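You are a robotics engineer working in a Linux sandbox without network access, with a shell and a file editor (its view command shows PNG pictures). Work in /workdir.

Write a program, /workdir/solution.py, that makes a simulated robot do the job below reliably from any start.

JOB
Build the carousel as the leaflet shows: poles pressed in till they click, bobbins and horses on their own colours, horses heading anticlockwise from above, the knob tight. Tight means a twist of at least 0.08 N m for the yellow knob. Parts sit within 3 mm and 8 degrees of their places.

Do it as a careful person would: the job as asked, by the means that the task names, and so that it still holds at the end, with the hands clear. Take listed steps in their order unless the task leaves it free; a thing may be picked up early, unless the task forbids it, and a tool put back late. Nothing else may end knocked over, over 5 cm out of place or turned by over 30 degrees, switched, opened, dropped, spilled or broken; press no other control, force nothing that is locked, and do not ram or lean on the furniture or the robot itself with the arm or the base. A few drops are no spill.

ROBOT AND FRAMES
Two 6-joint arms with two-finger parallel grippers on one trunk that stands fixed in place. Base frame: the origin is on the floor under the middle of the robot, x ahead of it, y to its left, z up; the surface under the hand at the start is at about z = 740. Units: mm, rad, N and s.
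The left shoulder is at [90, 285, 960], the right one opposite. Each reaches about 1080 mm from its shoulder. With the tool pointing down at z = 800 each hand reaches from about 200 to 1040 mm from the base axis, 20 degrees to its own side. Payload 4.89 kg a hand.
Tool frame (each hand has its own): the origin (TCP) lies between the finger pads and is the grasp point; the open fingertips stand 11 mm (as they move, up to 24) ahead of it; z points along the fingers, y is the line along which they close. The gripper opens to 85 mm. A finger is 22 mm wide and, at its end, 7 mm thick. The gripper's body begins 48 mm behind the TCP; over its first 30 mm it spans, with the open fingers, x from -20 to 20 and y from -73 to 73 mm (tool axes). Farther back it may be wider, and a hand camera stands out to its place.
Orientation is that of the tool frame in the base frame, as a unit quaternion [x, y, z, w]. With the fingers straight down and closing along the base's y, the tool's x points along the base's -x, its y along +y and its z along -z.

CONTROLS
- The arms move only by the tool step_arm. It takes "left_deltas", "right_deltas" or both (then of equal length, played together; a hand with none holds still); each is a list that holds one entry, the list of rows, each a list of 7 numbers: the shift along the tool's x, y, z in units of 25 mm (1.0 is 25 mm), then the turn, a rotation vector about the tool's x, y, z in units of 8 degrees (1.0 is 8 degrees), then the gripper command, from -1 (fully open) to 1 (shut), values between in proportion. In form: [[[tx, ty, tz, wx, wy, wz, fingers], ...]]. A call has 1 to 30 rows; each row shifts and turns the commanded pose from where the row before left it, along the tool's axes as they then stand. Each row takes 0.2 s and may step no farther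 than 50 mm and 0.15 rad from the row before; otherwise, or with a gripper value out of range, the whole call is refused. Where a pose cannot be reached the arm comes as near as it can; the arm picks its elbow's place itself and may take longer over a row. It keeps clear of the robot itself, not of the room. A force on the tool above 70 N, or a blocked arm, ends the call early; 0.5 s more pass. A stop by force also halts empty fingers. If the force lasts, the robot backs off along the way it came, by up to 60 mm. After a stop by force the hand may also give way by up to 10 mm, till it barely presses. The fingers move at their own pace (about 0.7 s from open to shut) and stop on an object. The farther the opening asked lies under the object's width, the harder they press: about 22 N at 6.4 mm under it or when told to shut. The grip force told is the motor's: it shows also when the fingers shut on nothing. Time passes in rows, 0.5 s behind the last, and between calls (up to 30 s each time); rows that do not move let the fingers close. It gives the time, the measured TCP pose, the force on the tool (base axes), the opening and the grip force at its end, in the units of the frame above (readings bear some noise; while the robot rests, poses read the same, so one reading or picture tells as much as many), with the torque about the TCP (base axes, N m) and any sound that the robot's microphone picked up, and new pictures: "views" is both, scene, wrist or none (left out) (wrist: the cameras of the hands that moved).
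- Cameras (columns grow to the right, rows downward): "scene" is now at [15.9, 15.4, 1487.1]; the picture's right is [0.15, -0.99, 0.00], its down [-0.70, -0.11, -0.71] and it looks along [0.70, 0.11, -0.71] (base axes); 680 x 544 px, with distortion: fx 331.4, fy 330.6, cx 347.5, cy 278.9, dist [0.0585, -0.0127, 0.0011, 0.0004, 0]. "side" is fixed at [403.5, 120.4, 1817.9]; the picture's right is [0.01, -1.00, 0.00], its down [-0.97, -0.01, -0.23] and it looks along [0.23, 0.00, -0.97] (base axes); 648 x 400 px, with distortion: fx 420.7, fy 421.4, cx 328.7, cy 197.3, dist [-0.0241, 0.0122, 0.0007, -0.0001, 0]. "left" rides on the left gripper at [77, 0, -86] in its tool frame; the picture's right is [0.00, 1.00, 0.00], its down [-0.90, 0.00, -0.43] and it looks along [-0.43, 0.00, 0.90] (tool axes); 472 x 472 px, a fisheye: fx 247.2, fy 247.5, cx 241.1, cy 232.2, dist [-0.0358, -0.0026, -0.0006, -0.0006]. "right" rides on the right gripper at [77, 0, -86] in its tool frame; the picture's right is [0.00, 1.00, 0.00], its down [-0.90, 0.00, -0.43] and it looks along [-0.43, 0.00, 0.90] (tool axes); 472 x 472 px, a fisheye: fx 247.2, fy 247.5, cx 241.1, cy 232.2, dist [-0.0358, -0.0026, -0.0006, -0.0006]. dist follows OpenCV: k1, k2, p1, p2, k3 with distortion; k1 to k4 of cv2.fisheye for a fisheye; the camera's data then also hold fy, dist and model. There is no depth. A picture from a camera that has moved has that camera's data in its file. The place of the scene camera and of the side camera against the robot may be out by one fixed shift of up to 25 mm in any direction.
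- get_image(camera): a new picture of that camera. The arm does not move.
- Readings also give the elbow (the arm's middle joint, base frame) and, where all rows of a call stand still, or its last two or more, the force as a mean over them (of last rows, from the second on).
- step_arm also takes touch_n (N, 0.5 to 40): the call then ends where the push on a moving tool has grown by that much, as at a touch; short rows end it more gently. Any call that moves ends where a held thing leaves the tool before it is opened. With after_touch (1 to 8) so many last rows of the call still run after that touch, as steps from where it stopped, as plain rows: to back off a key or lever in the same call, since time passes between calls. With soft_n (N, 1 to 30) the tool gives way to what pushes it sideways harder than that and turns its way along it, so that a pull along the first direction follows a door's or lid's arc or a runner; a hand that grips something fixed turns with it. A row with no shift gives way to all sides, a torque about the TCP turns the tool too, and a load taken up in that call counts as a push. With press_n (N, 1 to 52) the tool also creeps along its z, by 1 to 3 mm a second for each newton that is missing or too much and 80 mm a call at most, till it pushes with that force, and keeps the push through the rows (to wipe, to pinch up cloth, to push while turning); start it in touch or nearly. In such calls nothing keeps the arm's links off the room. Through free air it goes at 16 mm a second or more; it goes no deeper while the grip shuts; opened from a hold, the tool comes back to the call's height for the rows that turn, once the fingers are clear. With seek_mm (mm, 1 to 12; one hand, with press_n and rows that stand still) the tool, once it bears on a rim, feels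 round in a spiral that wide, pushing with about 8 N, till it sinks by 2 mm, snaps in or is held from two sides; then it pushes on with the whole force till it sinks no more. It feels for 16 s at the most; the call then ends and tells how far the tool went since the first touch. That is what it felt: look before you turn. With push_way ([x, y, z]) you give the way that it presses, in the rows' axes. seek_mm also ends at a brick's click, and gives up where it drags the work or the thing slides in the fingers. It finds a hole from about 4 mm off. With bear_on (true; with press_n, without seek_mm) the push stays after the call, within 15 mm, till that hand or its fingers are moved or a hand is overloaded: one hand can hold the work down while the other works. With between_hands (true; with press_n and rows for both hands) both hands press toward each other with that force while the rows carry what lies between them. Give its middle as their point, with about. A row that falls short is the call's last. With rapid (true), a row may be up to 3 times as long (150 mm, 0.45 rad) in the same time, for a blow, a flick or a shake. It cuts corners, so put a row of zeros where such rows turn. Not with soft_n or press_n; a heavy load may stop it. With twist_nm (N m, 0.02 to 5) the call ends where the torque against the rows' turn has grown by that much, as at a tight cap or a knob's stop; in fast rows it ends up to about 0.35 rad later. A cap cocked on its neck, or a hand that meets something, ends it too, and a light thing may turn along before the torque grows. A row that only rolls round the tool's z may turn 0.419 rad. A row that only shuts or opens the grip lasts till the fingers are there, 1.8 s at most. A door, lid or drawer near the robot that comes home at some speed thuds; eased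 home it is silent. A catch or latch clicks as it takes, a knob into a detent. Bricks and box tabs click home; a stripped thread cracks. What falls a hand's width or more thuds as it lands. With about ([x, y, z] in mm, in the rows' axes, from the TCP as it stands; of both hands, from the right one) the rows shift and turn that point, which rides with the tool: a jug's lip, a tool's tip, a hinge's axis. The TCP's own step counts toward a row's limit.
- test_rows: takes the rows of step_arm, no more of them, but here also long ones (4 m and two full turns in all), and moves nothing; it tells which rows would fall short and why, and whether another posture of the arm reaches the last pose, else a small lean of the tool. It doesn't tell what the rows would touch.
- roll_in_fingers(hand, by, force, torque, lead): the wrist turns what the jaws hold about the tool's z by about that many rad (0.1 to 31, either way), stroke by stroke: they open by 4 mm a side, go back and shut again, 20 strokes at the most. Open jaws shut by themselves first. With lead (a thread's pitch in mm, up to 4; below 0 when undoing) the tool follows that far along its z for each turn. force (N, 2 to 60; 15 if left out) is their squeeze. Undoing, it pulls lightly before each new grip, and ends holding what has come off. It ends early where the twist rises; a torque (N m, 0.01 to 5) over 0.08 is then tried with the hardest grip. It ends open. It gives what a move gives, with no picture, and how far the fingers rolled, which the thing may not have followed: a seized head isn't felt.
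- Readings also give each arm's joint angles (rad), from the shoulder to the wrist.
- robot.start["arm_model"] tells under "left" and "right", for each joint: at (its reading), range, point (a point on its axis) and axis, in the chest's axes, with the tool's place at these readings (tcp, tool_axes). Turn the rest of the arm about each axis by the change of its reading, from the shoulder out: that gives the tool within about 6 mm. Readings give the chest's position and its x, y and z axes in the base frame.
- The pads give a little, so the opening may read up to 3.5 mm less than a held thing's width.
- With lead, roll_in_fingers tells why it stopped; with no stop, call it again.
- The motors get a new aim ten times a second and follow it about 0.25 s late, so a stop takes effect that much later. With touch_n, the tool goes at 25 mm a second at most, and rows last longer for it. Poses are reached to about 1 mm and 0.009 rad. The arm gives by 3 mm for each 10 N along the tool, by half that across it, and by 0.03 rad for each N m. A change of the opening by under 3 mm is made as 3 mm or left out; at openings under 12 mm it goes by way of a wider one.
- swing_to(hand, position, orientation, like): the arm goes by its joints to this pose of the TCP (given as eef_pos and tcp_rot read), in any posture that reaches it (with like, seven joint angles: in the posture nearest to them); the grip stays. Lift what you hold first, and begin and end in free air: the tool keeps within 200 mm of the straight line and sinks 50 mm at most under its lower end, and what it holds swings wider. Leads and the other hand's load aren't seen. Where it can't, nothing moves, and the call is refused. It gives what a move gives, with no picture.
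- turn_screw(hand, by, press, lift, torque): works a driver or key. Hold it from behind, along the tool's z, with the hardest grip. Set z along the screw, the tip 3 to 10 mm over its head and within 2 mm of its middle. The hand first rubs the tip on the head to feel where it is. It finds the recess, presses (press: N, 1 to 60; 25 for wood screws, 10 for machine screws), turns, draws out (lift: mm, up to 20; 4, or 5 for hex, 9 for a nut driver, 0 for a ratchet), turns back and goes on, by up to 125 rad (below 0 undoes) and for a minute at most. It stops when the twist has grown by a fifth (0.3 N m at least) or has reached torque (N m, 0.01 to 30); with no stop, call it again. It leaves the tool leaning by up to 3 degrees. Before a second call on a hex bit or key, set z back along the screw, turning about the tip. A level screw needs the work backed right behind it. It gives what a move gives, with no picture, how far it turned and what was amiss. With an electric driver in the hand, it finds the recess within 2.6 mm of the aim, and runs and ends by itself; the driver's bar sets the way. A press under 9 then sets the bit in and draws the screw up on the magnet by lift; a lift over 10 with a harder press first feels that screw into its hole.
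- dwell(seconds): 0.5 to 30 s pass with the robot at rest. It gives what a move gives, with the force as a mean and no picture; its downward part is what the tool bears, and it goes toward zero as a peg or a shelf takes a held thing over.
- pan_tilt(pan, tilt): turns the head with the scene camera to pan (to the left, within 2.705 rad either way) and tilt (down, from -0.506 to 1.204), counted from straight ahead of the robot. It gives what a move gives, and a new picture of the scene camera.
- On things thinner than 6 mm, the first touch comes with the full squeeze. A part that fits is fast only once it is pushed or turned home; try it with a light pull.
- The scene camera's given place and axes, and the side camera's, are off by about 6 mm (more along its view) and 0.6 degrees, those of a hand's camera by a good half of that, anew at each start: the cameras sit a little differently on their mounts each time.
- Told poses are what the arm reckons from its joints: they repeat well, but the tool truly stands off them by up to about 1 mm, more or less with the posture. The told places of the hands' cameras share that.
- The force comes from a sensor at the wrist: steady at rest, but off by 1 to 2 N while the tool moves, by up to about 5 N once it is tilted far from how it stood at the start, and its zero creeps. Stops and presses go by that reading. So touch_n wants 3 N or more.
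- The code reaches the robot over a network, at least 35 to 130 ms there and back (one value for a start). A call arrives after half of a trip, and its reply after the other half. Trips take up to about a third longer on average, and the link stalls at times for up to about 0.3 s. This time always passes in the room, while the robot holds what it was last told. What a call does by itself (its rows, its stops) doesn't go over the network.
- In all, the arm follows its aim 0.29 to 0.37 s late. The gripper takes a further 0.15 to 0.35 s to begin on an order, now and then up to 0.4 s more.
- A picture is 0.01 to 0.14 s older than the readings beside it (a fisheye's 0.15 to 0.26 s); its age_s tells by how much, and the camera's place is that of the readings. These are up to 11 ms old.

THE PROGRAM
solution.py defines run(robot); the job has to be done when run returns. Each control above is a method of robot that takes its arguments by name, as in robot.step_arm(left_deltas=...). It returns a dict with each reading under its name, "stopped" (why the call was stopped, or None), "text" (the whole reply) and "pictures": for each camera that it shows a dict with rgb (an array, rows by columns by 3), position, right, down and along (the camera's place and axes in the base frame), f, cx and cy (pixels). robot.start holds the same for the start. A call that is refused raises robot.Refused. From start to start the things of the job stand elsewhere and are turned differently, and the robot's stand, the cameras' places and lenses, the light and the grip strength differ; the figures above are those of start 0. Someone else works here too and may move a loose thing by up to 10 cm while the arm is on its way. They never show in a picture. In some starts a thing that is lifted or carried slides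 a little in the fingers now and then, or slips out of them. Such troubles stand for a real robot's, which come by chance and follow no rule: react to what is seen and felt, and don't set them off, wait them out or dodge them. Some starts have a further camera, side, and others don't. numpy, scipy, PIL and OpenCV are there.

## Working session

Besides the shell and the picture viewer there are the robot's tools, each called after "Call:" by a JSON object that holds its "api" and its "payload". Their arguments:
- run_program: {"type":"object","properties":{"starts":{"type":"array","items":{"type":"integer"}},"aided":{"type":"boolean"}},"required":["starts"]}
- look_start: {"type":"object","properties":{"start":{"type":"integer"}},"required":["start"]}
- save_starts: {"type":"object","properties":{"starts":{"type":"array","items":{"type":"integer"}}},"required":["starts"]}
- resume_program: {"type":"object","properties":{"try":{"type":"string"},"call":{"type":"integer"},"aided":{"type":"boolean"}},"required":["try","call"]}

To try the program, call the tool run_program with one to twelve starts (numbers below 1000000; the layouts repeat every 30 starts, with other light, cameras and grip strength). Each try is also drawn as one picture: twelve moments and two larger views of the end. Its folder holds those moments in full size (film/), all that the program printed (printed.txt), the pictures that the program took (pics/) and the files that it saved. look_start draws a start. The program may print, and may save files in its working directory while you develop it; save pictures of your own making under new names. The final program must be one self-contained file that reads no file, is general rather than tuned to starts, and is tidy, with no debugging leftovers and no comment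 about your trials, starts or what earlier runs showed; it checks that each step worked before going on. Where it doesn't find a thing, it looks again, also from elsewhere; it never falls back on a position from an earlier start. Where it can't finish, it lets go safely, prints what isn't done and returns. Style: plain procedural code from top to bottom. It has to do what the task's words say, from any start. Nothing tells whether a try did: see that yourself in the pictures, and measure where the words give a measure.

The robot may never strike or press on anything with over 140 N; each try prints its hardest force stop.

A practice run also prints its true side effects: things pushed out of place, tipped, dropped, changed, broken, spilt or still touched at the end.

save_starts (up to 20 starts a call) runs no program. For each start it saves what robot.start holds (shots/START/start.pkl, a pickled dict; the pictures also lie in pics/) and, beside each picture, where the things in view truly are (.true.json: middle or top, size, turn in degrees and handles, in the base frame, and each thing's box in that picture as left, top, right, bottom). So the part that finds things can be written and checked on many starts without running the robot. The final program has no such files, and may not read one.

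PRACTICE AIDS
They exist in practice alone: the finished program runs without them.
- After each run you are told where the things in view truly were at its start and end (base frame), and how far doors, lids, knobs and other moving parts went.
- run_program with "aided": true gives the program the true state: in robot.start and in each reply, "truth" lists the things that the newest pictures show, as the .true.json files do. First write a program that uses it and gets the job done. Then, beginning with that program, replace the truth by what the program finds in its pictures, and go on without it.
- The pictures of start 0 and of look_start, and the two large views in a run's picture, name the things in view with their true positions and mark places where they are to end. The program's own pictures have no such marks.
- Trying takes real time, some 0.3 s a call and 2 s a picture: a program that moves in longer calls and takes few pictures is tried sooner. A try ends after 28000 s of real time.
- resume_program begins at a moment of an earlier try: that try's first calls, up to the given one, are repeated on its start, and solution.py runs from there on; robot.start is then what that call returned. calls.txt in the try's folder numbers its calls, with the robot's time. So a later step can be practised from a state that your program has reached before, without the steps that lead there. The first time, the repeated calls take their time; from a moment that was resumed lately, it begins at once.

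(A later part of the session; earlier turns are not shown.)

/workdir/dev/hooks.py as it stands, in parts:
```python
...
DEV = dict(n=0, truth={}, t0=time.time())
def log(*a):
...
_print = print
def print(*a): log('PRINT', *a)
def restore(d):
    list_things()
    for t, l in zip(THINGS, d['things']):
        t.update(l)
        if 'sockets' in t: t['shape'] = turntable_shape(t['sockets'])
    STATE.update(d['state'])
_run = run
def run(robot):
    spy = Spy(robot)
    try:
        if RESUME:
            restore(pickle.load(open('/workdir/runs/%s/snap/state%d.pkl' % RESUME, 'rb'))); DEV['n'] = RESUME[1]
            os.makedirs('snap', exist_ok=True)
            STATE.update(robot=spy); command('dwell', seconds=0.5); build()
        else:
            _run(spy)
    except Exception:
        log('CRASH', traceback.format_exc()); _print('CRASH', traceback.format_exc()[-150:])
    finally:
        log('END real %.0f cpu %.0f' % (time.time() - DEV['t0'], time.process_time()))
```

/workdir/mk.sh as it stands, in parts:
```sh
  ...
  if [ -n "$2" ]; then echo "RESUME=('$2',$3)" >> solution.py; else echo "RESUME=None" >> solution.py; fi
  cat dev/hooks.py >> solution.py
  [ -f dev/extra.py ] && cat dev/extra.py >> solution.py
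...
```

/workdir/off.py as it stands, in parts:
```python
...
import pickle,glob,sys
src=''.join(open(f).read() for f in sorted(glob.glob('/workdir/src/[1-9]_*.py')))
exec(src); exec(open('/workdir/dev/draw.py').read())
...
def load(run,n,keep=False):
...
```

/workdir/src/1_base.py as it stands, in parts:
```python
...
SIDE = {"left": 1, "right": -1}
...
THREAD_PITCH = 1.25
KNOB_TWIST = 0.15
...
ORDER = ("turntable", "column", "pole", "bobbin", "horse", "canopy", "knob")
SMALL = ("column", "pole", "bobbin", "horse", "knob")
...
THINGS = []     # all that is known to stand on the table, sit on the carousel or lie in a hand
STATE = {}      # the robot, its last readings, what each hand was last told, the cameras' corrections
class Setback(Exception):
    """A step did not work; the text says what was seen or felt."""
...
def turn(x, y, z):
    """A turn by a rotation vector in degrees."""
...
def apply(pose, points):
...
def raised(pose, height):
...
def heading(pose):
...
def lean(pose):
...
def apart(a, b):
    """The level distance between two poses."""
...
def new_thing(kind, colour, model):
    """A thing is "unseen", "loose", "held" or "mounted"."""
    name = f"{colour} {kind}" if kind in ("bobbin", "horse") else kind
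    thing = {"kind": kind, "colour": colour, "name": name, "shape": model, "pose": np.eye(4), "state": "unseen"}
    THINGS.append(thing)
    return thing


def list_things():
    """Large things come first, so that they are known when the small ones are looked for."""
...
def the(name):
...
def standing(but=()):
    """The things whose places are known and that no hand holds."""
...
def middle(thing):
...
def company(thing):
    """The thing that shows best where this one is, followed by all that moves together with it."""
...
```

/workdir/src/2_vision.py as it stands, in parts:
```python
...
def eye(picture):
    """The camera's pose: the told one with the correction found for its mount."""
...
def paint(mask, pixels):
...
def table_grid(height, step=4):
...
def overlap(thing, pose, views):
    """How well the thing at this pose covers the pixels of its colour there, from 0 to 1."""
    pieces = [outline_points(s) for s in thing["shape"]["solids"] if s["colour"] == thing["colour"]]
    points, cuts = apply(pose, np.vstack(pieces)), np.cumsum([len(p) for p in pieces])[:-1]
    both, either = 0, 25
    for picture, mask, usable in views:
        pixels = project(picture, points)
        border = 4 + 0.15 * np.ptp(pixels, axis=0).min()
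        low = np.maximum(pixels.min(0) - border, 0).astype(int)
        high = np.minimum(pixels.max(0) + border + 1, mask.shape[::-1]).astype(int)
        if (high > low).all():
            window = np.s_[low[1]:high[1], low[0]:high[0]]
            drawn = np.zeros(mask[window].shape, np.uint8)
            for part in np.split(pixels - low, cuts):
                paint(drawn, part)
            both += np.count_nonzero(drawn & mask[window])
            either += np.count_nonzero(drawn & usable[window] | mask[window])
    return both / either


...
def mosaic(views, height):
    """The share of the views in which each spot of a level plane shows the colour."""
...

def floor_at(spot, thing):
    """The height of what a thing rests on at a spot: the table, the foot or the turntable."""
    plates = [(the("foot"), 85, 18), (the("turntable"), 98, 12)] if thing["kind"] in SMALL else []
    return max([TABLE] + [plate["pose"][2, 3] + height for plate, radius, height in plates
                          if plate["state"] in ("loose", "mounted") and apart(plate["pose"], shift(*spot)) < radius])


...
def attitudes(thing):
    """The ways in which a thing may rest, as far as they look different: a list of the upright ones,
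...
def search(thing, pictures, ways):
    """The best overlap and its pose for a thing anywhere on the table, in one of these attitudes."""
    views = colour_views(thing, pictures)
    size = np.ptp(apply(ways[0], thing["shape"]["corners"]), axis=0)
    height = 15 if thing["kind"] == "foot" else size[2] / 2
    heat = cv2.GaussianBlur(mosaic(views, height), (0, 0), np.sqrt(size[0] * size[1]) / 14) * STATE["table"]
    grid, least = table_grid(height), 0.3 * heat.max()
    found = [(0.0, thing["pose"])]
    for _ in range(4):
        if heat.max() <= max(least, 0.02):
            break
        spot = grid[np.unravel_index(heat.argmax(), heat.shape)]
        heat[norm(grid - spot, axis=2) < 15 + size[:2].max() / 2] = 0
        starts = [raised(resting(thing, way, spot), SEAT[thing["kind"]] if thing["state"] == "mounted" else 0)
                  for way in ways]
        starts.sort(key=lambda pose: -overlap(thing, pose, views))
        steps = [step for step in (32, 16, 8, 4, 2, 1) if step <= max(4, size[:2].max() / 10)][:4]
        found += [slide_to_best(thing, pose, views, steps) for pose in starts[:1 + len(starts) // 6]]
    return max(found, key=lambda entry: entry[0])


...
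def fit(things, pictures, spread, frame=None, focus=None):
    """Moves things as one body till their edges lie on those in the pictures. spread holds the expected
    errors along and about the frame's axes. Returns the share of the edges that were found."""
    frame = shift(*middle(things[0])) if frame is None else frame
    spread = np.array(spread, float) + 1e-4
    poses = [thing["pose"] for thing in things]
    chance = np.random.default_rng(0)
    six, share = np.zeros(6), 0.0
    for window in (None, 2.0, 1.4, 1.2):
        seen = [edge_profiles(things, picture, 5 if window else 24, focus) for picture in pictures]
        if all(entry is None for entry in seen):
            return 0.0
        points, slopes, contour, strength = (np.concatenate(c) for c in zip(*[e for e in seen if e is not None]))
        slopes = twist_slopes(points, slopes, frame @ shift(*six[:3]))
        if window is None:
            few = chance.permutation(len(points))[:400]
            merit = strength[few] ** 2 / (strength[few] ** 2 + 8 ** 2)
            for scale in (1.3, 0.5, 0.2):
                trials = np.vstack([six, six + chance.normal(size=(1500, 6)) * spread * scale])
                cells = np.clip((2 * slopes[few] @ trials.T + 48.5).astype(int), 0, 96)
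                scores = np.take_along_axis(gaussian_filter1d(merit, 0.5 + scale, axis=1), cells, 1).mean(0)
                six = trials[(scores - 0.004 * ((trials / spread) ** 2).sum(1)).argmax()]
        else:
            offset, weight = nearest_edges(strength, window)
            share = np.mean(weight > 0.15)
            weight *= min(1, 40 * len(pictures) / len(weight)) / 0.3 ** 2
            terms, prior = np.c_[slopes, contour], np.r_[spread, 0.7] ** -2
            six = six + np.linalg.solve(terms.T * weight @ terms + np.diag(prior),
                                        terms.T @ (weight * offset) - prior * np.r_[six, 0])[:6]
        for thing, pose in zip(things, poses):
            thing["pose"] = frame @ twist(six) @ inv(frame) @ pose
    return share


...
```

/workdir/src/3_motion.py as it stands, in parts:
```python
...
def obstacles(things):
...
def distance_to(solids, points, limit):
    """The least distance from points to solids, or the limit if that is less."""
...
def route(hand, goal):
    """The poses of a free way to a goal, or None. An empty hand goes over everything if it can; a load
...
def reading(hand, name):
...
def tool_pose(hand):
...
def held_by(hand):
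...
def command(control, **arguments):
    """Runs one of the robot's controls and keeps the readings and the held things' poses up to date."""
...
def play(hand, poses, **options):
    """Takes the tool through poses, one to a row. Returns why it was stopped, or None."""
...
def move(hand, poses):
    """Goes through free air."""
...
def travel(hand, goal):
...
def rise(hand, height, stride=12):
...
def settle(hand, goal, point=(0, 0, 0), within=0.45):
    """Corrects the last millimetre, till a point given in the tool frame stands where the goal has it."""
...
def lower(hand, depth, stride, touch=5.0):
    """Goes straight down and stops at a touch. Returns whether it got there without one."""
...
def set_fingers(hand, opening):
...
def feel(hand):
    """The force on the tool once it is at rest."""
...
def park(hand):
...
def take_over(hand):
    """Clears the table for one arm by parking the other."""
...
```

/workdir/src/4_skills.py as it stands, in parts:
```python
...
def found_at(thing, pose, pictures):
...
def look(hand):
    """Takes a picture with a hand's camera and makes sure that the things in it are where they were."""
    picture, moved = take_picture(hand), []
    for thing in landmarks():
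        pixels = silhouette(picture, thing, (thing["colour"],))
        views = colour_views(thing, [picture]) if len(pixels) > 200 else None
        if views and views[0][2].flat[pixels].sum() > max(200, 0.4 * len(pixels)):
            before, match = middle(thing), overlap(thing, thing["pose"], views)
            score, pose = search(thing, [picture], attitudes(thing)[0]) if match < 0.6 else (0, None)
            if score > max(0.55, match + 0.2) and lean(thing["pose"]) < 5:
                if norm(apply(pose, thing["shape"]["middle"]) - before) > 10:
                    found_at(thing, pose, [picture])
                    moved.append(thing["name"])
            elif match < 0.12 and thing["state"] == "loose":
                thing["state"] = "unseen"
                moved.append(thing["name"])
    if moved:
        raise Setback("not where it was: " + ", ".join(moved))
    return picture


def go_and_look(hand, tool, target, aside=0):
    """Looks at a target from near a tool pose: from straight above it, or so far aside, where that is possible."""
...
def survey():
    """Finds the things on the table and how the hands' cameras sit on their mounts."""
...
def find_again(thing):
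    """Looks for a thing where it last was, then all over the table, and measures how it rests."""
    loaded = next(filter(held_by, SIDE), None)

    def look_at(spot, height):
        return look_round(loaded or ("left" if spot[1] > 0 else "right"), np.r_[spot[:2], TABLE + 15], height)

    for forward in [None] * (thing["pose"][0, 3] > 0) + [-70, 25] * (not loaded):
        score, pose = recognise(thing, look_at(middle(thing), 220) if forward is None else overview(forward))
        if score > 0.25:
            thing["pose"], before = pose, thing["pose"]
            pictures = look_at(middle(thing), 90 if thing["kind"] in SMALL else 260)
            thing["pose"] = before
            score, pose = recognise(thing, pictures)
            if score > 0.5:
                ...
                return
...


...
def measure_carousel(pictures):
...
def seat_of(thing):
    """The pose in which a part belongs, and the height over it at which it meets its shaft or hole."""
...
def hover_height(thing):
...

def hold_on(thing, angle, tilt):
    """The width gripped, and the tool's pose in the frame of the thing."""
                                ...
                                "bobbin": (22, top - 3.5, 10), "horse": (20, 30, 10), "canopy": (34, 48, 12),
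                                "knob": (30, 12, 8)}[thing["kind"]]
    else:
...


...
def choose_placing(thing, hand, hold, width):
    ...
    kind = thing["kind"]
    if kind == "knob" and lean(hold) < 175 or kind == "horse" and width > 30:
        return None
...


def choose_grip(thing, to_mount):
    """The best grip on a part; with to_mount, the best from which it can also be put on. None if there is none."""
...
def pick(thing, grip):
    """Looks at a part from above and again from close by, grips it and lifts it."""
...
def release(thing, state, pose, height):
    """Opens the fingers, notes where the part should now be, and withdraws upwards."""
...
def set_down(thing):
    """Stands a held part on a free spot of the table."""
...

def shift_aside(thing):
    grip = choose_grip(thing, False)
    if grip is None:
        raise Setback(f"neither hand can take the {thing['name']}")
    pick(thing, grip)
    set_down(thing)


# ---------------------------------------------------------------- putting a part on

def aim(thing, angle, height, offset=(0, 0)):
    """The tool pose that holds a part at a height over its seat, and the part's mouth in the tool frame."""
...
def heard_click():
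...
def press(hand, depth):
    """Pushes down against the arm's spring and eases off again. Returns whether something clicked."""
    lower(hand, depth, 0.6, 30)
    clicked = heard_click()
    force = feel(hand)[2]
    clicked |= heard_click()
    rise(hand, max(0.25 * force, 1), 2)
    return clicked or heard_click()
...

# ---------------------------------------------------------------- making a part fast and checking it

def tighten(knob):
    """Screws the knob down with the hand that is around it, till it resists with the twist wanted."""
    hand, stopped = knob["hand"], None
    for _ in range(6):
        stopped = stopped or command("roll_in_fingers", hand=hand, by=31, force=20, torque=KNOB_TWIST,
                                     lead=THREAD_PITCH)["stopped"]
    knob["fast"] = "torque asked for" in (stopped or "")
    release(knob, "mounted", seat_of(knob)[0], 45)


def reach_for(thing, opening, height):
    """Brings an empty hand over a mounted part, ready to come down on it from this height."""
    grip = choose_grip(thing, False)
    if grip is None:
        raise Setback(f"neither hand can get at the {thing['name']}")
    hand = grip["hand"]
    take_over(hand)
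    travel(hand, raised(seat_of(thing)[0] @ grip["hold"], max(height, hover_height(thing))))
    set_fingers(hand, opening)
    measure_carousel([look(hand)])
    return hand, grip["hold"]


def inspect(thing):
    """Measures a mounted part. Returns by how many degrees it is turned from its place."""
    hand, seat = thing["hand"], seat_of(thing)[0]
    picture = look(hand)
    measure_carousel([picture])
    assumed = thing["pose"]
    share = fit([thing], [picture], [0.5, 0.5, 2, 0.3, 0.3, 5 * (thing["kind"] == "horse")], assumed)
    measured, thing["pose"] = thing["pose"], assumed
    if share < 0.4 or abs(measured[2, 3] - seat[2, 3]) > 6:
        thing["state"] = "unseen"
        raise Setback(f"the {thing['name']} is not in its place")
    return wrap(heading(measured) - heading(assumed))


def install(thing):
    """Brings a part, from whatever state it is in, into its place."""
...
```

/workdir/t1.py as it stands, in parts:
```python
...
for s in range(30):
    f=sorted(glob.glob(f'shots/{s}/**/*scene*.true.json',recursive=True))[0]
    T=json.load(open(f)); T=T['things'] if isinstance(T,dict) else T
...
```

```bash
cd /workdir && grep -n "foot loose" runs/015_*/log.txt | cut -c1-200; grep -n -A14 "===== yellow horse" runs/015_start9/log.txt | cut -c1-220 | grep -v travel/; grep -n "horse held" runs/015_start9/log.txt | cut -c1-200
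```

```text
runs/015_start11/log.txt:59:   fit foot loose 1 pics [65] share 1.00 moved [1.1 0.2 0.1] [ 0. -0.  0.] at [620.7 -37.4 740.1] lean 0.0 TRUE-err [ 0.7  0.6 -0.2] tilt 0
runs/015_start11/log.txt:60:   fitF foot loose 1 pics [65] share 0.00 moved [0. 0. 0.] [0. 0. 0.] at [620.7 -37.4 740.1] lean 0.0 TRUE-err [ 0.7  0.6 -0.2] tilt 0
runs/015_start11/log.txt:64:   fit foot loose 1 pics [65, 68] share 1.00 moved [ 0.7 -0.1  0. ] [-0.  0.  0.] at [621.4 -37.5 740. ] lean 0.0 TRUE-err [ 1.4  0.5 -0.2] tilt 0
runs/015_start11/log.txt:65:   fitF foot loose 1 pics [65, 68] share 0.00 moved [0. 0. 0.] [ 0. -0. -0.] at [621.4 -37.5 740. ] lean 0.0 TRUE-err [ 1.4  0.5 -0.2] tilt 0
runs/015_start19/log.txt:62:   fit foot loose 1 pics [66] share 1.00 moved [ 0.   0.6 -0.1] [ 0.  0. -0.] at [696.1 -40.6 739.9] lean 0.0 TRUE-err [ 0.1 -0.6 -0.3] tilt 0
runs/015_start19/log.txt:63:   fitF foot loose 1 pics [66] share 0.00 moved [0. 0. 0.] [0. 0. 0.] at [696.1 -40.6 739.9] lean 0.0 TRUE-err [ 0.1 -0.6 -0.3] tilt 0
runs/015_start19/log.txt:67:   fit foot loose 1 pics [66, 69] share 1.00 moved [ 0.2  0.3 -0.3] [-0.  0. -0.] at [696.3 -40.4 739.7] lean 0.0 TRUE-err [ 0.3 -0.4 -0.5] tilt 0
runs/015_start19/log.txt:68:   fitF foot loose 1 pics [66, 69] share 0.00 moved [0. 0. 0.] [-0. -0. -0.] at [696.3 -40.4 739.7] lean 0.0 TRUE-err [ 0.3 -0.4 -0.5] tilt 0
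runs/015_start9/log.txt:57:   fit foot loose 1 pics [64] share 1.00 moved [-1.7  0.6  0.1] [ 0.  0. -0.] at [702.2   4.7 740.1] lean 0.0 TRUE-err [-0.8 -0.3 -0.2] tilt 0
runs/015_start9/log.txt:58:   fitF foot loose 1 pics [64] share 0.00 moved [0. 0. 0.] [0. 0. 0.] at [702.2   4.7 740.1] lean 0.0 TRUE-err [-0.8 -0.3 -0.2] tilt 0
runs/015_start9/log.txt:62:   fit foot loose 1 pics [64, 67] share 1.00 moved [ 0.6  0.5 -0.6] [ 0. -0. -0.] at [702.8   5.2 739.4] lean 0.0 TRUE-err [-0.2  0.2 -0.8] tilt 0
runs/015_start9/log.txt:63:   fitF foot loose 1 pics [64, 67] share 0.00 moved [0. 0. 0.] [-0.  0.  0.] at [702.8   5.2 739.4] lean 0.0 TRUE-err [-0.2  0.2 -0.8] tilt 0
588:===== yellow horse call 545 real 932
589-   grip yellow horse (True,) ('left', 'tilt 28', 'gap', 20, 'merit 19.4', 'roll 33') dt 0.3
592-#548 t1123 pick/set_fingers l 2  [ 380.   681.1 1078.1] F [ 0.6 -0.9  0.6] Mz 0.000 w 40.2 g 0.1 
595-   fit yellow horse loose 1 pics [552] share 0.65 moved [-0.4  0.1  0. ] [0.  0.  1.2] at [566.7 -94.4 740. ] lean 0.0 TRUE-err [ 0.8 -0.7  0. ] tilt 0 yaw 1.3
597-   fit yellow horse loose 1 pics [552, 555] share 0.80 moved [ 0.3  0.  -0.2] [-0.   0.  -0.9] at [567.  -94.4 739.8] lean 0.0 TRUE-err [ 1.1 -0.7 -0.2] tilt 0 yaw 0.4
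598-#556 t1139 pick/settle l 3  [565.  -88.8 807.2] F [ 0.5 -2.5  0.5] Mz 0.100 w 40.2 g 0.0 
599-#557 t1140 pick/settle l 2  [562.9 -88.5 807.1] F [ 1.4 -2.9  0.2] Mz 0.070 w 40.2 g 0.1 
600-#558 t1141 pick/settle l 2  [565.2 -88.6 807.3] F [ 0.1 -2.1  0.5] Mz 0.120 w 40.2 g 0.0 
601-#559 t1142 pick/settle l 2  [564.2 -87.4 807.2] F [ 0.  -2.3  0.3] Mz 0.110 w 40.2 g 0.1 
602-#560 t1145 pick/lower l 7 {'touch_n': 5} [564.1 -87.5 783.2] F [ 0.6 -2.5  0.6] Mz 0.100 w 40.2 g 0.1 
478:   fit red horse held 1 pics [446] share 0.71 moved [ 0.8 -0.6 -0.3] [-0.  -0.   0.2] at [632.6 -48.5 913.8] lean 0.2 TRUE-err [ 0.6 -0.9 -1.2] tilt 0 yaw 0.5
479:   fit red horse held 1 pics [446] share 0.91 moved [ 0.7 -0.6 -2.6] [2.5 0.1 0.2] at [632.4 -47.2 911.6] lean 2.3 TRUE-err [ 0.5 -0.9 -3.5] tilt 0 yaw 0.4
483:   fit red horse held 1 pics [449] share 0.88 moved [-0.1 -0.6 -0.5] [-0.1 -0.   0.4] at [633.8   1.8 902.7] lean 0.3 TRUE-err [ 0.9 -1.5 -1.3] tilt 0 yaw 0.9
484:   fit red horse held 1 pics [449] share 0.84 moved [-0.2 -0.6 -1.4] [0.8 0.  0.3] at [633.8   2.2 901.8] lean 0.6 TRUE-err [ 0.8 -1.6 -2.2] tilt 0 yaw 0.7
512:   fit green horse held 1 pics [478] share 0.56 moved [ 1.1 -0.3  0. ] [ 0.6 -0.1 -0.4] at [721.8 -83.2 912.4] lean 0.6 TRUE-err [ 0.2 -1.5 -0.6] tilt 0 yaw 0.2
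513:   fit green horse held 1 pics [478] share 0.63 moved [ 0.8 -0.8 -3.2] [-2.6  1.8 -0.1] at [720.5 -85.2 909.4] lean 3.2 TRUE-err [-0.1 -1.9 -3.8] tilt 0 yaw 0.5
517:   fit green horse held 1 pics [481] share 0.53 moved [0.1 0.2 0.1] [ 0.1 -0.   0.1] at [761.  -36.2 903.6] lean 0.4 TRUE-err [ 0.3 -1.3 -0.4] tilt 0 yaw -0.2
518:   fit green horse held 1 pics [481] share 0.65 moved [-0.1  0.2 -1.9] [-2.3  1.6 -0.2] at [760.  -37.4 901.8] lean 2.5 TRUE-err [ 0.1 -1.3 -2.4] tilt 0 yaw -0.4
540:   fit orange horse held 1 pics [504] share 0.65 moved [-0.3 -0.5 -0.5] [-0.1 -0.1 -0.2] at [699.8 107.  912.3] lean 0.4 TRUE-err [ 1.3 -0.7 -0.7] tilt 1 yaw -0.0
541:   fit orange horse held 1 pics [504] share 0.69 moved [-0.5 -0.6 -1. ] [ 1.2 -3.8 -0.1] at [701.4 107.5 912. ] lean 4.1 TRUE-err [ 1.  -0.8 -1.2] tilt 1 yaw 0.0
545:   fit orange horse held 1 pics [507] share 0.67 moved [-0.1 -0.4 -0.3] [-0.1  0.2  0.1] at [680.9  69.6 903.7] lean 0.7 TRUE-err [ 0.8  0.  -1.3] tilt 0 yaw 0.0
546:   fit orange horse held 1 pics [507] share 0.63 moved [-0.4 -0.5 -0.4] [ 0.9 -2.3  0.1] at [681.9  70.  903.6] lean 2.0 TRUE-err [ 0.6 -0.  -1.5] tilt 0 yaw 0.1
571:   fit purple horse held 1 pics [533] share 0.73 moved [-0.9  0.5 -0.8] [0.1 0.  0.2] at [717.1  65.3 912.8] lean 0.2 TRUE-err [-0.4 -0.6 -1.2] tilt 0 yaw 0.7
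572:   fit purple horse held 1 pics [533] share 0.84 moved [-0.7  0.9 -4.2] [-2.4 -2.2 -0.4] at [718.3  64.5 909.6] lean 3.4 TRUE-err [-0.2 -0.2 -4.6] tilt 0 yaw 0.0
576:   fit purple horse held 1 pics [536] share 0.81 moved [-0.3  0.1 -0.6] [-0.3 -0.3 -0.1] at [758.4  46.4 902.6] lean 0.7 TRUE-err [-0.3 -0.3 -1.4] tilt 0 yaw 0.5
577:   fit purple horse held 1 pics [536] share 0.87 moved [-0.3  0.3 -1.8] [-0.9 -0.8 -0.3] at [758.7  46.3 901.4] lean 1.5 TRUE-err [-0.3 -0.1 -2.7] tilt 0 yaw 0.3
607:   fit yellow horse held 1 pics [567] share 0.52 moved [ 0.4 -0.5  0.2] [-0.  -0.1 -0. ] at [792.4 -95.7 913.8] lean 0.1 TRUE-err [ 0.8 -0.4  3.8] tilt 2 yaw 0.1
608:   fit yellow horse held 1 pics [567] share 0.86 moved [ 0.  -0.5 -4.2] [-1.  -3.3 -0.1] at [793.7 -96.2 909.3] lean 3.4 TRUE-err [ 0.4 -0.4 -0.6] tilt 2 yaw 0.1
612:   fit yellow horse held 1 pics [570] share 0.86 moved [0.2 0.  0. ] [ 0.  0. -0.] at [682.5 -62.5 902.7] lean 0.3 TRUE-err [ 0.8 -0.3 -0.2] tilt 1 yaw 0.3
613:   fit yellow horse held 1 pics [570] share 0.86 moved [ 0.3 -0.  -0. ] [ 0.1  0.1 -0.1] at [682.6 -62.5 902.7] lean 0.3 TRUE-err [ 0.9 -0.4 -0.3] tilt 1 yaw 0.3
```

```bash
cd /workdir && cp -r src src_v2 && python3 - <<'E'
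import re
def sub(f,a,b):
    s=open(f).read(); assert s.count(a)==1,(f,a,s.count(a)); open(f,'w').write(s.replace(a,b))
V='src/2_vision.py'; S='src/4_skills.py'
sub(V,'''            either += np.count_nonzero(drawn & usable[window] | mask[window])
''','''            either += np.count_nonzero(drawn & usable[window] | mask[window])
            either += 0.2 * np.count_nonzero(drawn > usable[window])
''')
sub(V,'''def floor_at(spot, thing):
    """The height of what a thing rests on at a spot: the table, the foot or the turntable."""
    plates = [(the("foot"), 85, 18), (the("turntable"), 98, 12)] if thing["kind"] in SMALL else []
''','''def vacant(thing):
    """The spots of the table's grid on which no other thing stands."""
    taken = np.zeros_like(STATE["table"])
    for other in standing(company(thing)):
        paint(taken, (apply(other["pose"], other["shape"]["corners"]) - table_grid(0)[0, 0])[:, 1::-1] / 4)
    return STATE["table"] > taken


def may_have_fallen(thing):
    return thing["kind"] in SMALL and "hold" in thing


def floor_at(spot, thing):
    """The height of what a thing rests on at a spot: the table, the foot or the turntable."""
    plates = [(the("foot"), 85, 18), (the("turntable"), 98, 12)] if may_have_fallen(thing) else []
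''')
sub(V,'''    heat = cv2.GaussianBlur(mosaic(views, height), (0, 0), np.sqrt(size[0] * size[1]) / 14) * STATE["table"]
''','''    heat = cv2.GaussianBlur(mosaic(views, height), (0, 0), np.sqrt(size[0] * size[1]) / 14)
    heat *= STATE["table"] if may_have_fallen(thing) else vacant(thing)
''')
sub(V,'''Returns the share of the edges that were found."""''','''Returns the share of the edges found in the last picture."""''')
sub(V,'''        if all(entry is None for entry in seen):
            return 0.0
        points, slopes, contour, strength = (np.concatenate(c) for c in zip(*[e for e in seen if e is not None]))
''','''        seen = [entry for entry in seen if entry is not None]
        if not seen:
            return 0.0
        points, slopes, contour, strength = (np.concatenate(column) for column in zip(*seen))
''')
sub(V,'''            share = np.mean(weight > 0.15)
''','''            share = np.mean(weight[-len(seen[-1][0]):] > 0.15)
''')
sub(S,'''            score, pose = search(thing, [picture], attitudes(thing)[0]) if match < 0.6 else (0, None)
            if score > max(0.55, match + 0.2) and lean(thing["pose"]) < 5:
                if norm(apply(pose, thing["shape"]["middle"]) - before) > 10:
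                    found_at(thing, pose, [picture])
                    moved.append(thing["name"])
''','''            score, pose = search(thing, [picture], attitudes(thing)[0]) if match < 0.5 else (0, thing["pose"])
            if score > max(0.55, match + 0.3) and 15 < norm(apply(pose, thing["shape"]["middle"]) - before) < 150:
                found_at(thing, pose, [picture])
                moved.append(thing["name"])
''')
sub(S,'''[None] * (thing["pose"][0, 3] > 0) +''','''[None] * int(thing["pose"][0, 3] > 0) +''')
sub(S,'''"knob": (30, 12, 8)}''','''"knob": (30, 13, 7)}''')
s=open(S).read()
i=s.index('# ---------------------------------------------------------------- making a part fast')
s=s[:i]+'''# ---------------------------------------------------------------- making a part fast and checking it

def tighten(knob):
    """Screws the knob down with the hand that is around it, till it resists with the twist wanted."""
    hand, stopped = knob["hand"], None
    for _ in range(6):
        stopped = stopped or command("roll_in_fingers", hand=hand, by=31, force=20, torque=KNOB_TWIST,
                                     lead=THREAD_PITCH)["stopped"]
    knob["fast"] = "torque asked for" in (stopped or "")
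    release(knob, "mounted", seat_of(knob)[0], 45)


def make_fast(thing):
    """Comes back to a mounted part to press a pole home with the fingertips, to square a horse between
    the fingers, or to tighten the knob."""
    grip, kind = choose_grip(thing, False), thing["kind"]
    if grip is None:
        raise Setback(f"neither hand can get at the {thing['name']}")
    hand, hold, above = grip["hand"], grip["hold"], max(hover_height(thing), 40)
    thing.update(hand=hand, hold=hold, width=grip["width"])
    take_over(hand)
    set_fingers(hand, 0 if kind == "pole" else grip["width"] + grip["gap"])
    measure_carousel([go_and_look(hand, raised(thing["pose"] @ hold, above + 20), middle(thing))])
    travel(hand, raised(thing["pose"] @ hold, above))
    settle(hand, raised(thing["pose"] @ hold, above), within=0.8)
    touched = not lower(hand, above, 0.8 if kind == "pole" else 3, 4)
    if touched != (kind == "pole"):
        rise(hand, above)
        thing["state"] = "unseen"
        raise Setback(f"the {thing['name']} is not felt in its place")
    if kind == "knob":
        tighten(thing)
        return
    if kind == "pole":
        thing["fast"] = press(hand, 10)
    else:
        set_fingers(hand, grip["width"] - 14)
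    release(thing, "mounted", thing["pose"], above + 15)


def inspect(thing):
    """Looks whether a mounted part is in its place and, if it is a horse, heads the right way."""
    hand, assumed = thing["hand"], thing["pose"]
    take_over(hand)
    picture = go_and_look(hand, raised(assumed @ thing["hold"], hover_height(thing) + 15), middle(thing), 60)
    measure_carousel([picture])
    assumed = thing["pose"]
    share = fit([thing], [picture], [0.5, 0.5, 2, 0.3, 0.3, 6 * (thing["kind"] == "horse")], assumed)
    error, thing["pose"] = inv(assumed) @ thing["pose"], assumed
    if share < 0.35 or abs(error[2, 3]) > 7:
        thing["state"] = "unseen"
        raise Setback(f"the {thing['name']} is not in its place")
    if thing["kind"] not in ("pole", "knob"):
        thing["fast"] = abs(heading(error)) < 4.5


def install(thing):
    """Brings a part, from whatever state it is in, into its place."""
    if thing["state"] == "loose":
        for other in in_the_way(thing):
            shift_aside(other)
        grip = choose_grip(thing, True)
        if grip is None:
            shift_aside(thing)
            grip = choose_grip(thing, True)
        if grip is None:
            raise Setback(f"neither hand can put the {thing['name']} on")
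        pick(thing, grip)
    if thing["state"] == "held":
        mount(thing)
    if not thing["fast"]:
        inspect(thing)
    if not thing["fast"]:
        make_fast(thing)
    if not thing["fast"]:
        raise Setback(f"the {thing['name']} needs another look")


# ---------------------------------------------------------------- the job

def persist(step, *arguments):
    """Runs a step; after a setback it looks for what went missing and runs the step again."""
    for tries_left in reversed(range(8)):
        try:
            for thing in THINGS:
                if thing["state"] == "unseen" and company(thing)[0] is thing:
                    find_again(thing)
            return step(*arguments)
        except Setback as setback:
            if not tries_left:
                raise
            print(f"Trying again: {setback}.")


def withdraw(hand):
    """Puts down what a hand still holds and takes it away from the work."""
    for _ in range(3):
        try:
            if held_by(hand):
                set_down(held_by(hand))
            return park(hand)
        except Setback as setback:
            print(f"Withdrawing: {setback}.")


def build():
    for kind in ORDER:
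        parts = [thing for thing in THINGS if thing["kind"] == kind]
        for thing in parts:
            persist(install, thing)
        if kind == "horse":
            for horse in parts[:-1]:        # a later horse may have nudged an earlier one
                horse["fast"] = False
                persist(install, horse)


def run(robot):
    STATE.update(robot=robot, readings=robot.start, tint={}, opening={hand: 85 for hand in SIDE},
                 mount={camera: np.eye(4) for camera in ("scene", *SIDE)})
    list_things()
    try:
        survey()
        for hand in reversed(SIDE):
            persist(calibrate_closely, hand)
        build()
        print("The carousel is built.")
    except Setback as setback:
        missing = [thing["name"] for kind in ORDER for thing in THINGS if thing["kind"] == kind and not thing["fast"]]
        print(f"Giving up: {setback}. Not done: {', '.join(missing)}.")
    for hand in SIDE:
        withdraw(hand)
'''
open(S,'w').write(s)
sub('src/1_base.py','''    """A thing is "unseen", "loose", "held" or "mounted"."""
''','''    """A thing's state is "unseen", "loose", "held" or "mounted"; it is "fast" once it is known to sit right."""
''')
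sub('src/1_base.py','''"shape": model, "pose": np.eye(4), "state": "unseen"}''','''"shape": model, "pose": np.eye(4),
             "state": "unseen", "fast": False}''')
sub(S,'''def hold_on(thing, angle, tilt):''','''def in_the_way(thing):
    """The loose things that reach into a part's seat."""
    back = inv(seat_of(thing)[0])
    return [other for other in standing([thing]) if other["state"] == "loose" and other["kind"] in SMALL
            and distance_to(thing["shape"]["solids"], apply(back, obstacles([other])), 5) < 5]


def hold_on(thing, angle, tilt):''')
sub(S,'''    if kind == "knob" and lean(hold) < 175 or kind == "horse" and width > 30:''','''    if kind == "knob" and lean(hold) < 175 or kind == "horse" and width > 30 or in_the_way(thing):''')
sub(S,'''def shift_aside(thing):
    grip = choose_grip(thing, False)
    if grip is None:
        raise Setback(f"neither hand can take the {thing['name']}")
    pick(thing, grip)
    set_down(thing)
''','''def shift_aside(thing):
    """Stands a part on a better spot; if it is hemmed in, a neighbour is moved instead."""
    loose = [t for t in standing() if t["state"] == "loose" and t["kind"] in ORDER and (t is thing or "slot" not in t)]
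    for part in sorted(loose, key=lambda t: norm(middle(t) - middle(thing)))[:3]:
        grip = choose_grip(part, False)
        if grip and norm(obstacles([part]) - middle(thing), axis=1).min() < 70:
            pick(part, grip)
            return set_down(part)
    company(thing)[0]["state"] = "unseen"
    raise Setback(f"neither hand can take the {thing['name']}")
''')
sub(S,'''    """Pushes down against the arm's spring and eases off again. Returns whether something clicked."""
    lower(hand, depth, 0.6, 30)
    clicked = heard_click()
    force = feel(hand)[2]
    clicked |= heard_click()
''','''    """Pushes a pole down against the arm's spring and eases off again. Returns whether it is home:
    it clicked, or it bears more than any push fit takes."""
    lower(hand, depth, 0.6, 30)
    clicked = heard_click()
    force = feel(hand)[2]
    clicked |= heard_click() or force > 26
''')
sub('dev/hooks.py','''STATE.update(robot=spy); command('dwell', seconds=0.5); build()''','''STATE.update(robot=spy); command('dwell', seconds=0.5); build(); [withdraw(h) for h in SIDE]''')
sub('dev/hooks.py','''        t.update(l)
''','''        t.update(l)
        if t.get('done'): t['fast'] = True
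''')
sub('dev/hooks.py','''def print(*a): log('PRINT', *a)''','''def print(*a):
    log('PRINT', *a)
    if not a[0].startswith('Trying'): _print(*a)''')
E
grep -n '"knob"' src_v1/4_skills.py | head; ./mk.sh dev
```

```text
120:            "knob": (29.5, 12, 8), "foot": (12, 195, 18)}[thing["kind"]]
132:    if kind in ("turntable", "column", "canopy", "knob"):
133:        height = {"turntable": 20, "column": 56, "canopy": 160, "knob": 213.5}[kind]
167:                wanted = -160 if thing["kind"] == "knob" else posture(hand, start)["roll"]
196:        tilts = {"turntable": (41, -53), "knob": (0,), "pole": (0,)}.get(kind, (0, 20, 40))
305:        if kind == "knob":
321:    elif kind == "knob":
351:    for kind in ("turntable", "column", "pole", "bobbin", "horse", "canopy", "knob"):
```

```bash
cd /workdir && python3 - <<'E'
def sub(f,a,b):
    s=open(f).read(); assert s.count(a)==1,(f,a,s.count(a)); open(f,'w').write(s.replace(a,b))
S='src/4_skills.py'
sub(S,'''        set_fingers(hand, grip["width"] - 14)
    release(''','''        set_fingers(hand, grip["width"] - 14)
        thing["fast"] = abs(reading(hand, "width") - grip["width"] + 1) < 3
    release(''')
sub(S,'''        raise Setback(f"the {thing['name']} needs another look")''','''        raise Setback(f"the {thing['name']} does not sit right")''')
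import json,glob
F={}
for s in range(30):
    f=sorted(glob.glob(f'shots/{s}/**/*scene*.true.json',recursive=True))[0]
    T=json.load(open(f)); T=T['things'] if isinstance(T,dict) else T
    F[s]=[round(v) for t in T if t['name'] in('carousel foot','carousel turntable') for v in t['centre'][:2]]
json.dump(F,open('dev/feet.json','w'))
E
cat > ed.py <<'E'
def sub(f,a,b):
    s=open(f).read(); assert s.count(a)==1,(f,a,s.count(a)); open(f,'w').write(s.replace(a,b))
B,V,M,S=['/workdir/src/'+n for n in ('1_base.py','2_vision.py','3_motion.py','4_skills.py')]
E
cat > dev/chaos.py <<'E'
import json
def _layout():
    if 'layout' not in DEV:
        T = STATE['robot'].start['truth']; T = T['things'] if isinstance(T, dict) else T
        c = [v for t in T if t['name'] in ('carousel foot', 'carousel turntable') for v in t['centre'][:2]]
        F = json.load(open('/workdir/dev/feet.json'))
        DEV['layout'] = int(min(F, key=lambda k: norm(np.subtract(F[k], c))))
    return DEV['layout']
_travel = travel
def travel(hand, goal):
    t = held_by(hand); plan = CHAOS.get(_layout(), {})
    key = t and (t['name'] + (str(t['socket']) if t['kind'] == 'pole' else ''))
    if key in plan and apart(tool_pose(hand), goal) > 30:
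        way = route(hand, goal); f = plan.pop(key)
        move(hand, way[:max(1, int(f * len(way)))])
        log('PRINT CHAOS drop', key, 'at', t['pose'][:3, 3])
        for o in (min(85, t['width'] + 14), STATE['opening'][hand]):
            command('step_arm', **{hand + '_deltas': [[[0, 0, 0, 0, 0, 0, float(1 - o / 42.5)]] * 3]})
        feel(hand)
    _travel(hand, goal)
_press = press
def press(hand, depth):
    plan = CHAOS.get(_layout(), {})
    if held_by(hand) and plan.pop('noclick%d' % held_by(hand)['socket'], 0):
        log('PRINT CHAOS no press'); return False
    return _press(hand, depth)
_tighten = tighten
def tighten(k):
    if CHAOS.get(_layout(), {}).pop('notight', 0):
        log('PRINT CHAOS no tighten'); return release(k, 'mounted', seat_of(k)[0], 45)
    return _tighten(k)
_release = release
def release(t, state, pose, height):
    a = CHAOS.get(_layout(), {}).pop('skew ' + t['name'], 0) if state == 'mounted' else 0
    if a:
        log('PRINT CHAOS skew', a); h = t['hand']; tool = tool_pose(h)
        play(h, [t['pose'] @ turn(0, 0, a * s) @ inv(t['pose']) @ tool for s in (.25, .5, .75, 1, 1)])
    return _release(t, state, pose, height)
E
cat dev/chaos.py > dev/extra.py; cat >> dev/extra.py <<'E'
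CHAOS = {11: {'noclick1': 1, 'noclick4': 1, 'skew red horse': 10, 'skew purple horse': -13, 'notight': 1, 'green bobbin': 0.3, 'knob': 0.3},
         19: {'pole0': 0.5}}
E
./mk.sh dev
```

```text
(no output)
```

Call:
{"api": "run_program", "payload": {"starts": [5,11,19,21,25], "aided": true}}

```text
start 5: the program ran to its end; ended at 1613 s after 722 calls; force stops 0; side effects: none; picture: runs/016_start5/film.png
truly, at the start (base frame, mm): carousel foot middle [776.0, -150.0, 853.0], turned 178.0 degrees; carousel turntable middle [675.0, 84.0, 758.0], turned -69.0 degrees; centre column middle [437.0, 62.0, 792.0], turned -176.0 degrees; red bobbin middle [560.0, -236.0, 750.0], turned 0.0 degrees; red horse middle [460.0, -46.0, 769.0], turned 86.0 degrees; yellow bobbin middle [499.0, -381.0, 761.0], turned 163.0 degrees; yellow horse middle [434.0, 367.0, 769.0], turned 49.0 degrees; green bobbin middle [438.0, -440.0, 753.0], turned 111.0 degrees; green horse middle [696.0, 344.0, 769.0], turned -173.0 degrees; purple bobbin middle [474.0, -499.0, 758.0], turned 28.0 degrees; purple horse middle [573.0, -173.0, 769.0], turned -149.0 degrees; orange bobbin middle [427.0, -362.0, 755.0], turned 135.0 degrees; orange horse middle [485.0, 191.0, 769.0], turned -179.0 degrees; striped canopy middle [691.0, -357.0, 766.0], turned -93.0 degrees; white pole middle [588.0, -520.0, 805.0], turned -102.0 degrees; white pole middle [625.0, -528.0, 805.0], turned -102.0 degrees
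truly, at the end (base frame, mm): carousel foot middle [775.0, -149.0, 853.0], turned 178.0 degrees; carousel turntable middle [775.0, -149.0, 777.0], turned -110.0 degrees; centre column middle [775.0, -149.0, 848.0], turned 150.0 degrees; red bobbin middle [709.0, -125.0, 795.0], turned 4.0 degrees; red horse middle [708.0, -128.0, 821.0], turned -110.0 degrees; yellow bobbin middle [733.0, -204.0, 806.0], turned -156.0 degrees; yellow horse middle [734.0, -205.0, 843.0], turned -38.0 degrees; green bobbin middle [815.0, -207.0, 798.0], turned 165.0 degrees; green horse middle [817.0, -206.0, 827.0], turned 35.0 degrees; purple bobbin middle [842.0, -129.0, 803.0], turned 37.0 degrees; purple horse middle [842.0, -127.0, 837.0], turned 107.0 degrees; orange bobbin middle [777.0, -78.0, 801.0], turned 177.0 degrees; orange horse middle [775.0, -79.0, 832.0], turned 178.0 degrees; striped canopy middle [775.0, -149.0, 926.0], turned -76.0 degrees; white pole middle [842.0, -129.0, 832.0], turned -63.0 degrees; white pole middle [777.0, -79.0, 832.0], turned -52.0 degrees
The carousel is built.

start 11: the program ran to its end; ended at 1786 s after 797 calls; force stops 0; side effects: none; picture: runs/016_start11/film.png
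truly, at the start (base frame, mm): carousel foot middle [620.0, -38.0, 853.0], turned -82.0 degrees; carousel turntable middle [606.0, 236.0, 758.0], turned -68.0 degrees; centre column middle [375.0, 388.0, 792.0], turned 136.0 degrees; red bobbin middle [367.0, -325.0, 750.0], turned -119.0 degrees; red horse middle [392.0, -69.0, 769.0], turned 105.0 degrees; yellow bobbin middle [429.0, -254.0, 761.0], turned -176.0 degrees; yellow horse middle [487.0, 3.0, 769.0], turned 92.0 degrees; green bobbin middle [429.0, -427.0, 753.0], turned -146.0 degrees; green horse middle [551.0, 484.0, 769.0], turned 11.0 degrees; purple bobbin middle [400.0, -161.0, 758.0], turned -80.0 degrees; purple horse middle [402.0, 54.0, 769.0], turned 70.0 degrees; orange bobbin middle [449.0, -213.0, 755.0], turned -167.0 degrees; orange horse middle [554.0, 409.0, 769.0], turned -22.0 degrees; striped canopy middle [620.0, -262.0, 766.0], turned -92.0 degrees; white pole middle [541.0, -456.0, 805.0], turned -92.0 degrees; white pole middle [579.0, -457.0, 805.0], turned -92.0 degrees
truly, at the end (base frame, mm): carousel foot middle [622.0, -39.0, 853.0], turned -82.0 degrees; carousel turntable middle [622.0, -39.0, 777.0], turned -84.0 degrees; centre column middle [622.0, -38.0, 848.0], turned 88.0 degrees; red bobbin middle [552.0, -46.0, 795.0], turned -86.0 degrees; red horse middle [553.0, -48.0, 821.0], turned -82.0 degrees; yellow bobbin middle [606.0, -108.0, 806.0], turned -150.0 degrees; yellow horse middle [609.0, -108.0, 843.0], turned -13.0 degrees; green bobbin middle [682.0, -75.0, 798.0], turned -167.0 degrees; green horse middle [684.0, -73.0, 827.0], turned 57.0 degrees; purple bobbin middle [674.0, 7.0, 803.0], turned -26.0 degrees; purple horse middle [672.0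, 9.0, 837.0], turned 132.0 degrees; orange bobbin middle [594.0, 25.0, 801.0], turned -127.0 degrees; orange horse middle [592.0, 24.0, 832.0], turned -151.0 degrees; striped canopy middle [622.0, -38.0, 926.0], turned -92.0 degrees; white pole middle [552.0, -46.0, 832.0], turned -35.0 degrees; white pole middle [607.0, -107.0, 832.0], turned -42.0 degrees
The carousel is built.

start 19: the program ran to its end; ended at 1302 s after 653 calls; force stops 0; side effects: ca pole0 on the floor; picture: runs/016_start19/film.png
truly, at the start (base frame, mm): carousel foot middle [696.0, -40.0, 853.0], turned -91.0 degrees; carousel turntable middle [685.0, 231.0, 758.0], turned -1.0 degrees; centre column middle [509.0, 302.0, 792.0], turned -6.0 degrees; red bobbin middle [525.0, -123.0, 750.0], turned 175.0 degrees; red horse middle [491.0, -61.0, 769.0], turned -153.0 degrees; yellow bobbin middle [677.0, -489.0, 761.0], turned 111.0 degrees; yellow horse middle [517.0, 96.0, 769.0], turned -2.0 degrees; green bobbin middle [617.0, -518.0, 753.0], turned 53.0 degrees; green horse middle [503.0, 183.0, 769.0], turned 169.0 degrees; purple bobbin middle [527.0, -407.0, 758.0], turned 52.0 degrees; purple horse middle [504.0, 19.0, 769.0], turned 3.0 degrees; orange bobbin middle [563.0, -45.0, 755.0], turned -18.0 degrees; orange horse middle [665.0, 456.0, 769.0], turned -13.0 degrees; striped canopy middle [663.0, -264.0, 766.0], turned -86.0 degrees; white pole middle [614.0, -420.0, 805.0], turned -90.0 degrees; white pole middle [652.0, -420.0, 805.0], turned -90.0 degrees
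truly, at the end (base frame, mm): carousel foot middle [696.0, -40.0, 853.0], turned -91.0 degrees; carousel turntable middle [697.0, -41.0, 777.0], turned -8.0 degrees; centre column middle [697.0, -41.0, 848.0], turned -17.0 degrees; red bobbin middle [525.0, -123.0, 750.0], turned 175.0 degrees; red horse middle [491.0, -61.0, 769.0], turned -153.0 degrees; yellow bobbin middle [677.0, -489.0, 761.0], turned 111.0 degrees; yellow horse middle [517.0, 96.0, 769.0], turned -2.0 degrees; green bobbin middle [617.0, -518.0, 753.0], turned 53.0 degrees; green horse middle [503.0, 183.0, 769.0], turned 169.0 degrees; purple bobbin middle [527.0, -407.0, 758.0], turned 52.0 degrees; purple horse middle [504.0, 19.0, 769.0], turned 3.0 degrees; orange bobbin middle [563.0, -45.0, 755.0], turned -18.0 degrees; orange horse middle [665.0, 456.0, 769.0], turned -13.0 degrees; striped canopy middle [663.0, -264.0, 766.0], turned -86.0 degrees; white pole middle [1160.0, -146.0, 6.0], turned -49.0 degrees; white pole middle [652.0, -420.0, 805.0], turned -90.0 degrees
Giving up: the pole is nowhere to be seen. Not done: pole, pole, pole, pole, pole, red bobbin, green bobbin, orange bobbin, purple bobbin, yellow bobbin, red horse, green horse, orange horse, purple horse, yellow horse, canopy, knob.

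start 21: the program ran to its end; ended at 1668 s after 792 calls; force stops 0; side effects: none; picture: runs/016_start21/film.png
truly, at the start (base frame, mm): carousel foot middle [780.0, -135.0, 853.0], turned -90.0 degrees; carousel turntable middle [793.0, 113.0, 758.0], turned 91.0 degrees; centre column middle [933.0, 324.0, 792.0], turned -150.0 degrees; red bobbin middle [572.0, -469.0, 750.0], turned 52.0 degrees; red horse middle [615.0, -264.0, 769.0], turned -117.0 degrees; yellow bobbin middle [804.0, -402.0, 761.0], turned 149.0 degrees; yellow horse middle [605.0, -71.0, 769.0], turned -94.0 degrees; green bobbin middle [731.0, -299.0, 753.0], turned 171.0 degrees; green horse middle [740.0, 332.0, 769.0], turned 20.0 degrees; purple bobbin middle [653.0, -451.0, 758.0], turned -116.0 degrees; purple horse middle [627.0, 33.0, 769.0], turned -132.0 degrees; orange bobbin middle [549.0, -137.0, 755.0], turned 164.0 degrees; orange horse middle [591.0, 163.0, 769.0], turned 135.0 degrees; striped canopy middle [979.0, -349.0, 766.0], turned -7.0 degrees; white pole middle [658.0, -534.0, 805.0], turned -111.0 degrees; white pole middle [693.0, -547.0, 805.0], turned -111.0 degrees
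truly, at the end (base frame, mm): carousel foot middle [779.0, -135.0, 853.0], turned -90.0 degrees; carousel turntable middle [779.0, -135.0, 777.0], turned 67.0 degrees; centre column middle [779.0, -135.0, 848.0], turned 174.0 degrees; red bobbin middle [842.0, -162.0, 795.0], turned 78.0 degrees; red horse middle [844.0, -160.0, 821.0], turned 65.0 degrees; yellow bobbin middle [824.0, -82.0, 806.0], turned 157.0 degrees; yellow horse middle [822.0, -80.0, 843.0], turned 139.0 degrees; green bobbin middle [742.0, -76.0, 798.0], turned 165.0 degrees; green horse middle [739.0, -77.0, 827.0], turned -148.0 degrees; purple bobbin middle [711.0, -151.0, 803.0], turned -113.0 degrees; purple horse middle [711.0, -155.0, 837.0], turned -78.0 degrees; orange bobbin middle [773.0, -205.0, 801.0], turned 177.0 degrees; orange horse middle [775.0, -205.0, 832.0], turned -4.0 degrees; striped canopy middle [779.0, -135.0, 926.0], turned -28.0 degrees; white pole middle [843.0, -162.0, 832.0], turned -81.0 degrees; white pole middle [824.0, -82.0, 832.0], turned -71.0 degrees
The carousel is built.

start 25: the program ran to its end; ended at 1787 s after 800 calls; force stops 0; side effects: none; picture: runs/016_start25/film.png
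truly, at the start (base frame, mm): carousel foot middle [810.0, -42.0, 853.0], turned -87.0 degrees; carousel turntable middle [815.0, 191.0, 758.0], turned -69.0 degrees; centre column middle [596.0, 330.0, 792.0], turned -52.0 degrees; red bobbin middle [559.0, -320.0, 750.0], turned -81.0 degrees; red horse middle [617.0, 182.0, 769.0], turned -3.0 degrees; yellow bobbin middle [612.0, -330.0, 761.0], turned 37.0 degrees; yellow horse middle [604.0, -109.0, 769.0], turned -131.0 degrees; green bobbin middle [680.0, -110.0, 753.0], turned 155.0 degrees; green horse middle [639.0, 448.0, 769.0], turned 104.0 degrees; purple bobbin middle [618.0, -437.0, 758.0], turned 91.0 degrees; purple horse middle [625.0, -16.0, 769.0], turned 13.0 degrees; orange bobbin middle [611.0, -249.0, 755.0], turned 140.0 degrees; orange horse middle [845.0, 452.0, 769.0], turned 22.0 degrees; striped canopy middle [765.0, -265.0, 766.0], turned -85.0 degrees; white pole middle [706.0, -463.0, 805.0], turned -94.0 degrees; white pole middle [743.0, -466.0, 805.0], turned -94.0 degrees
truly, at the end (base frame, mm): carousel foot middle [809.0, -42.0, 853.0], turned -89.0 degrees; carousel turntable middle [809.0, -42.0, 777.0], turned -75.0 degrees; centre column middle [809.0, -42.0, 848.0], turned -88.0 degrees; red bobbin middle [741.0, -60.0, 795.0], turned -21.0 degrees; red horse middle [741.0, -62.0, 821.0], turned -74.0 degrees; yellow bobbin middle [805.0, -113.0, 806.0], turned 79.0 degrees; yellow horse middle [807.0, -112.0, 843.0], turned -2.0 degrees; green bobbin middle [874.0, -67.0, 798.0], turned -135.0 degrees; green horse middle [875.0, -65.0, 827.0], turned 70.0 degrees; purple bobbin middle [854.0, 12.0, 803.0], turned 60.0 degrees; purple horse middle [851.0,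 14.0, 837.0], turned 140.0 degrees; orange bobbin middle [771.0, 17.0, 801.0], turned 108.0 degrees; orange horse middle [769.0, 16.0, 832.0], turned -147.0 degrees; striped canopy middle [809.0, -42.0, 926.0], turned -65.0 degrees; white pole middle [741.0, -60.0, 832.0], turned -45.0 degrees; white pole middle [805.0, -112.0, 832.0], turned -53.0 degrees
The carousel is built.
```

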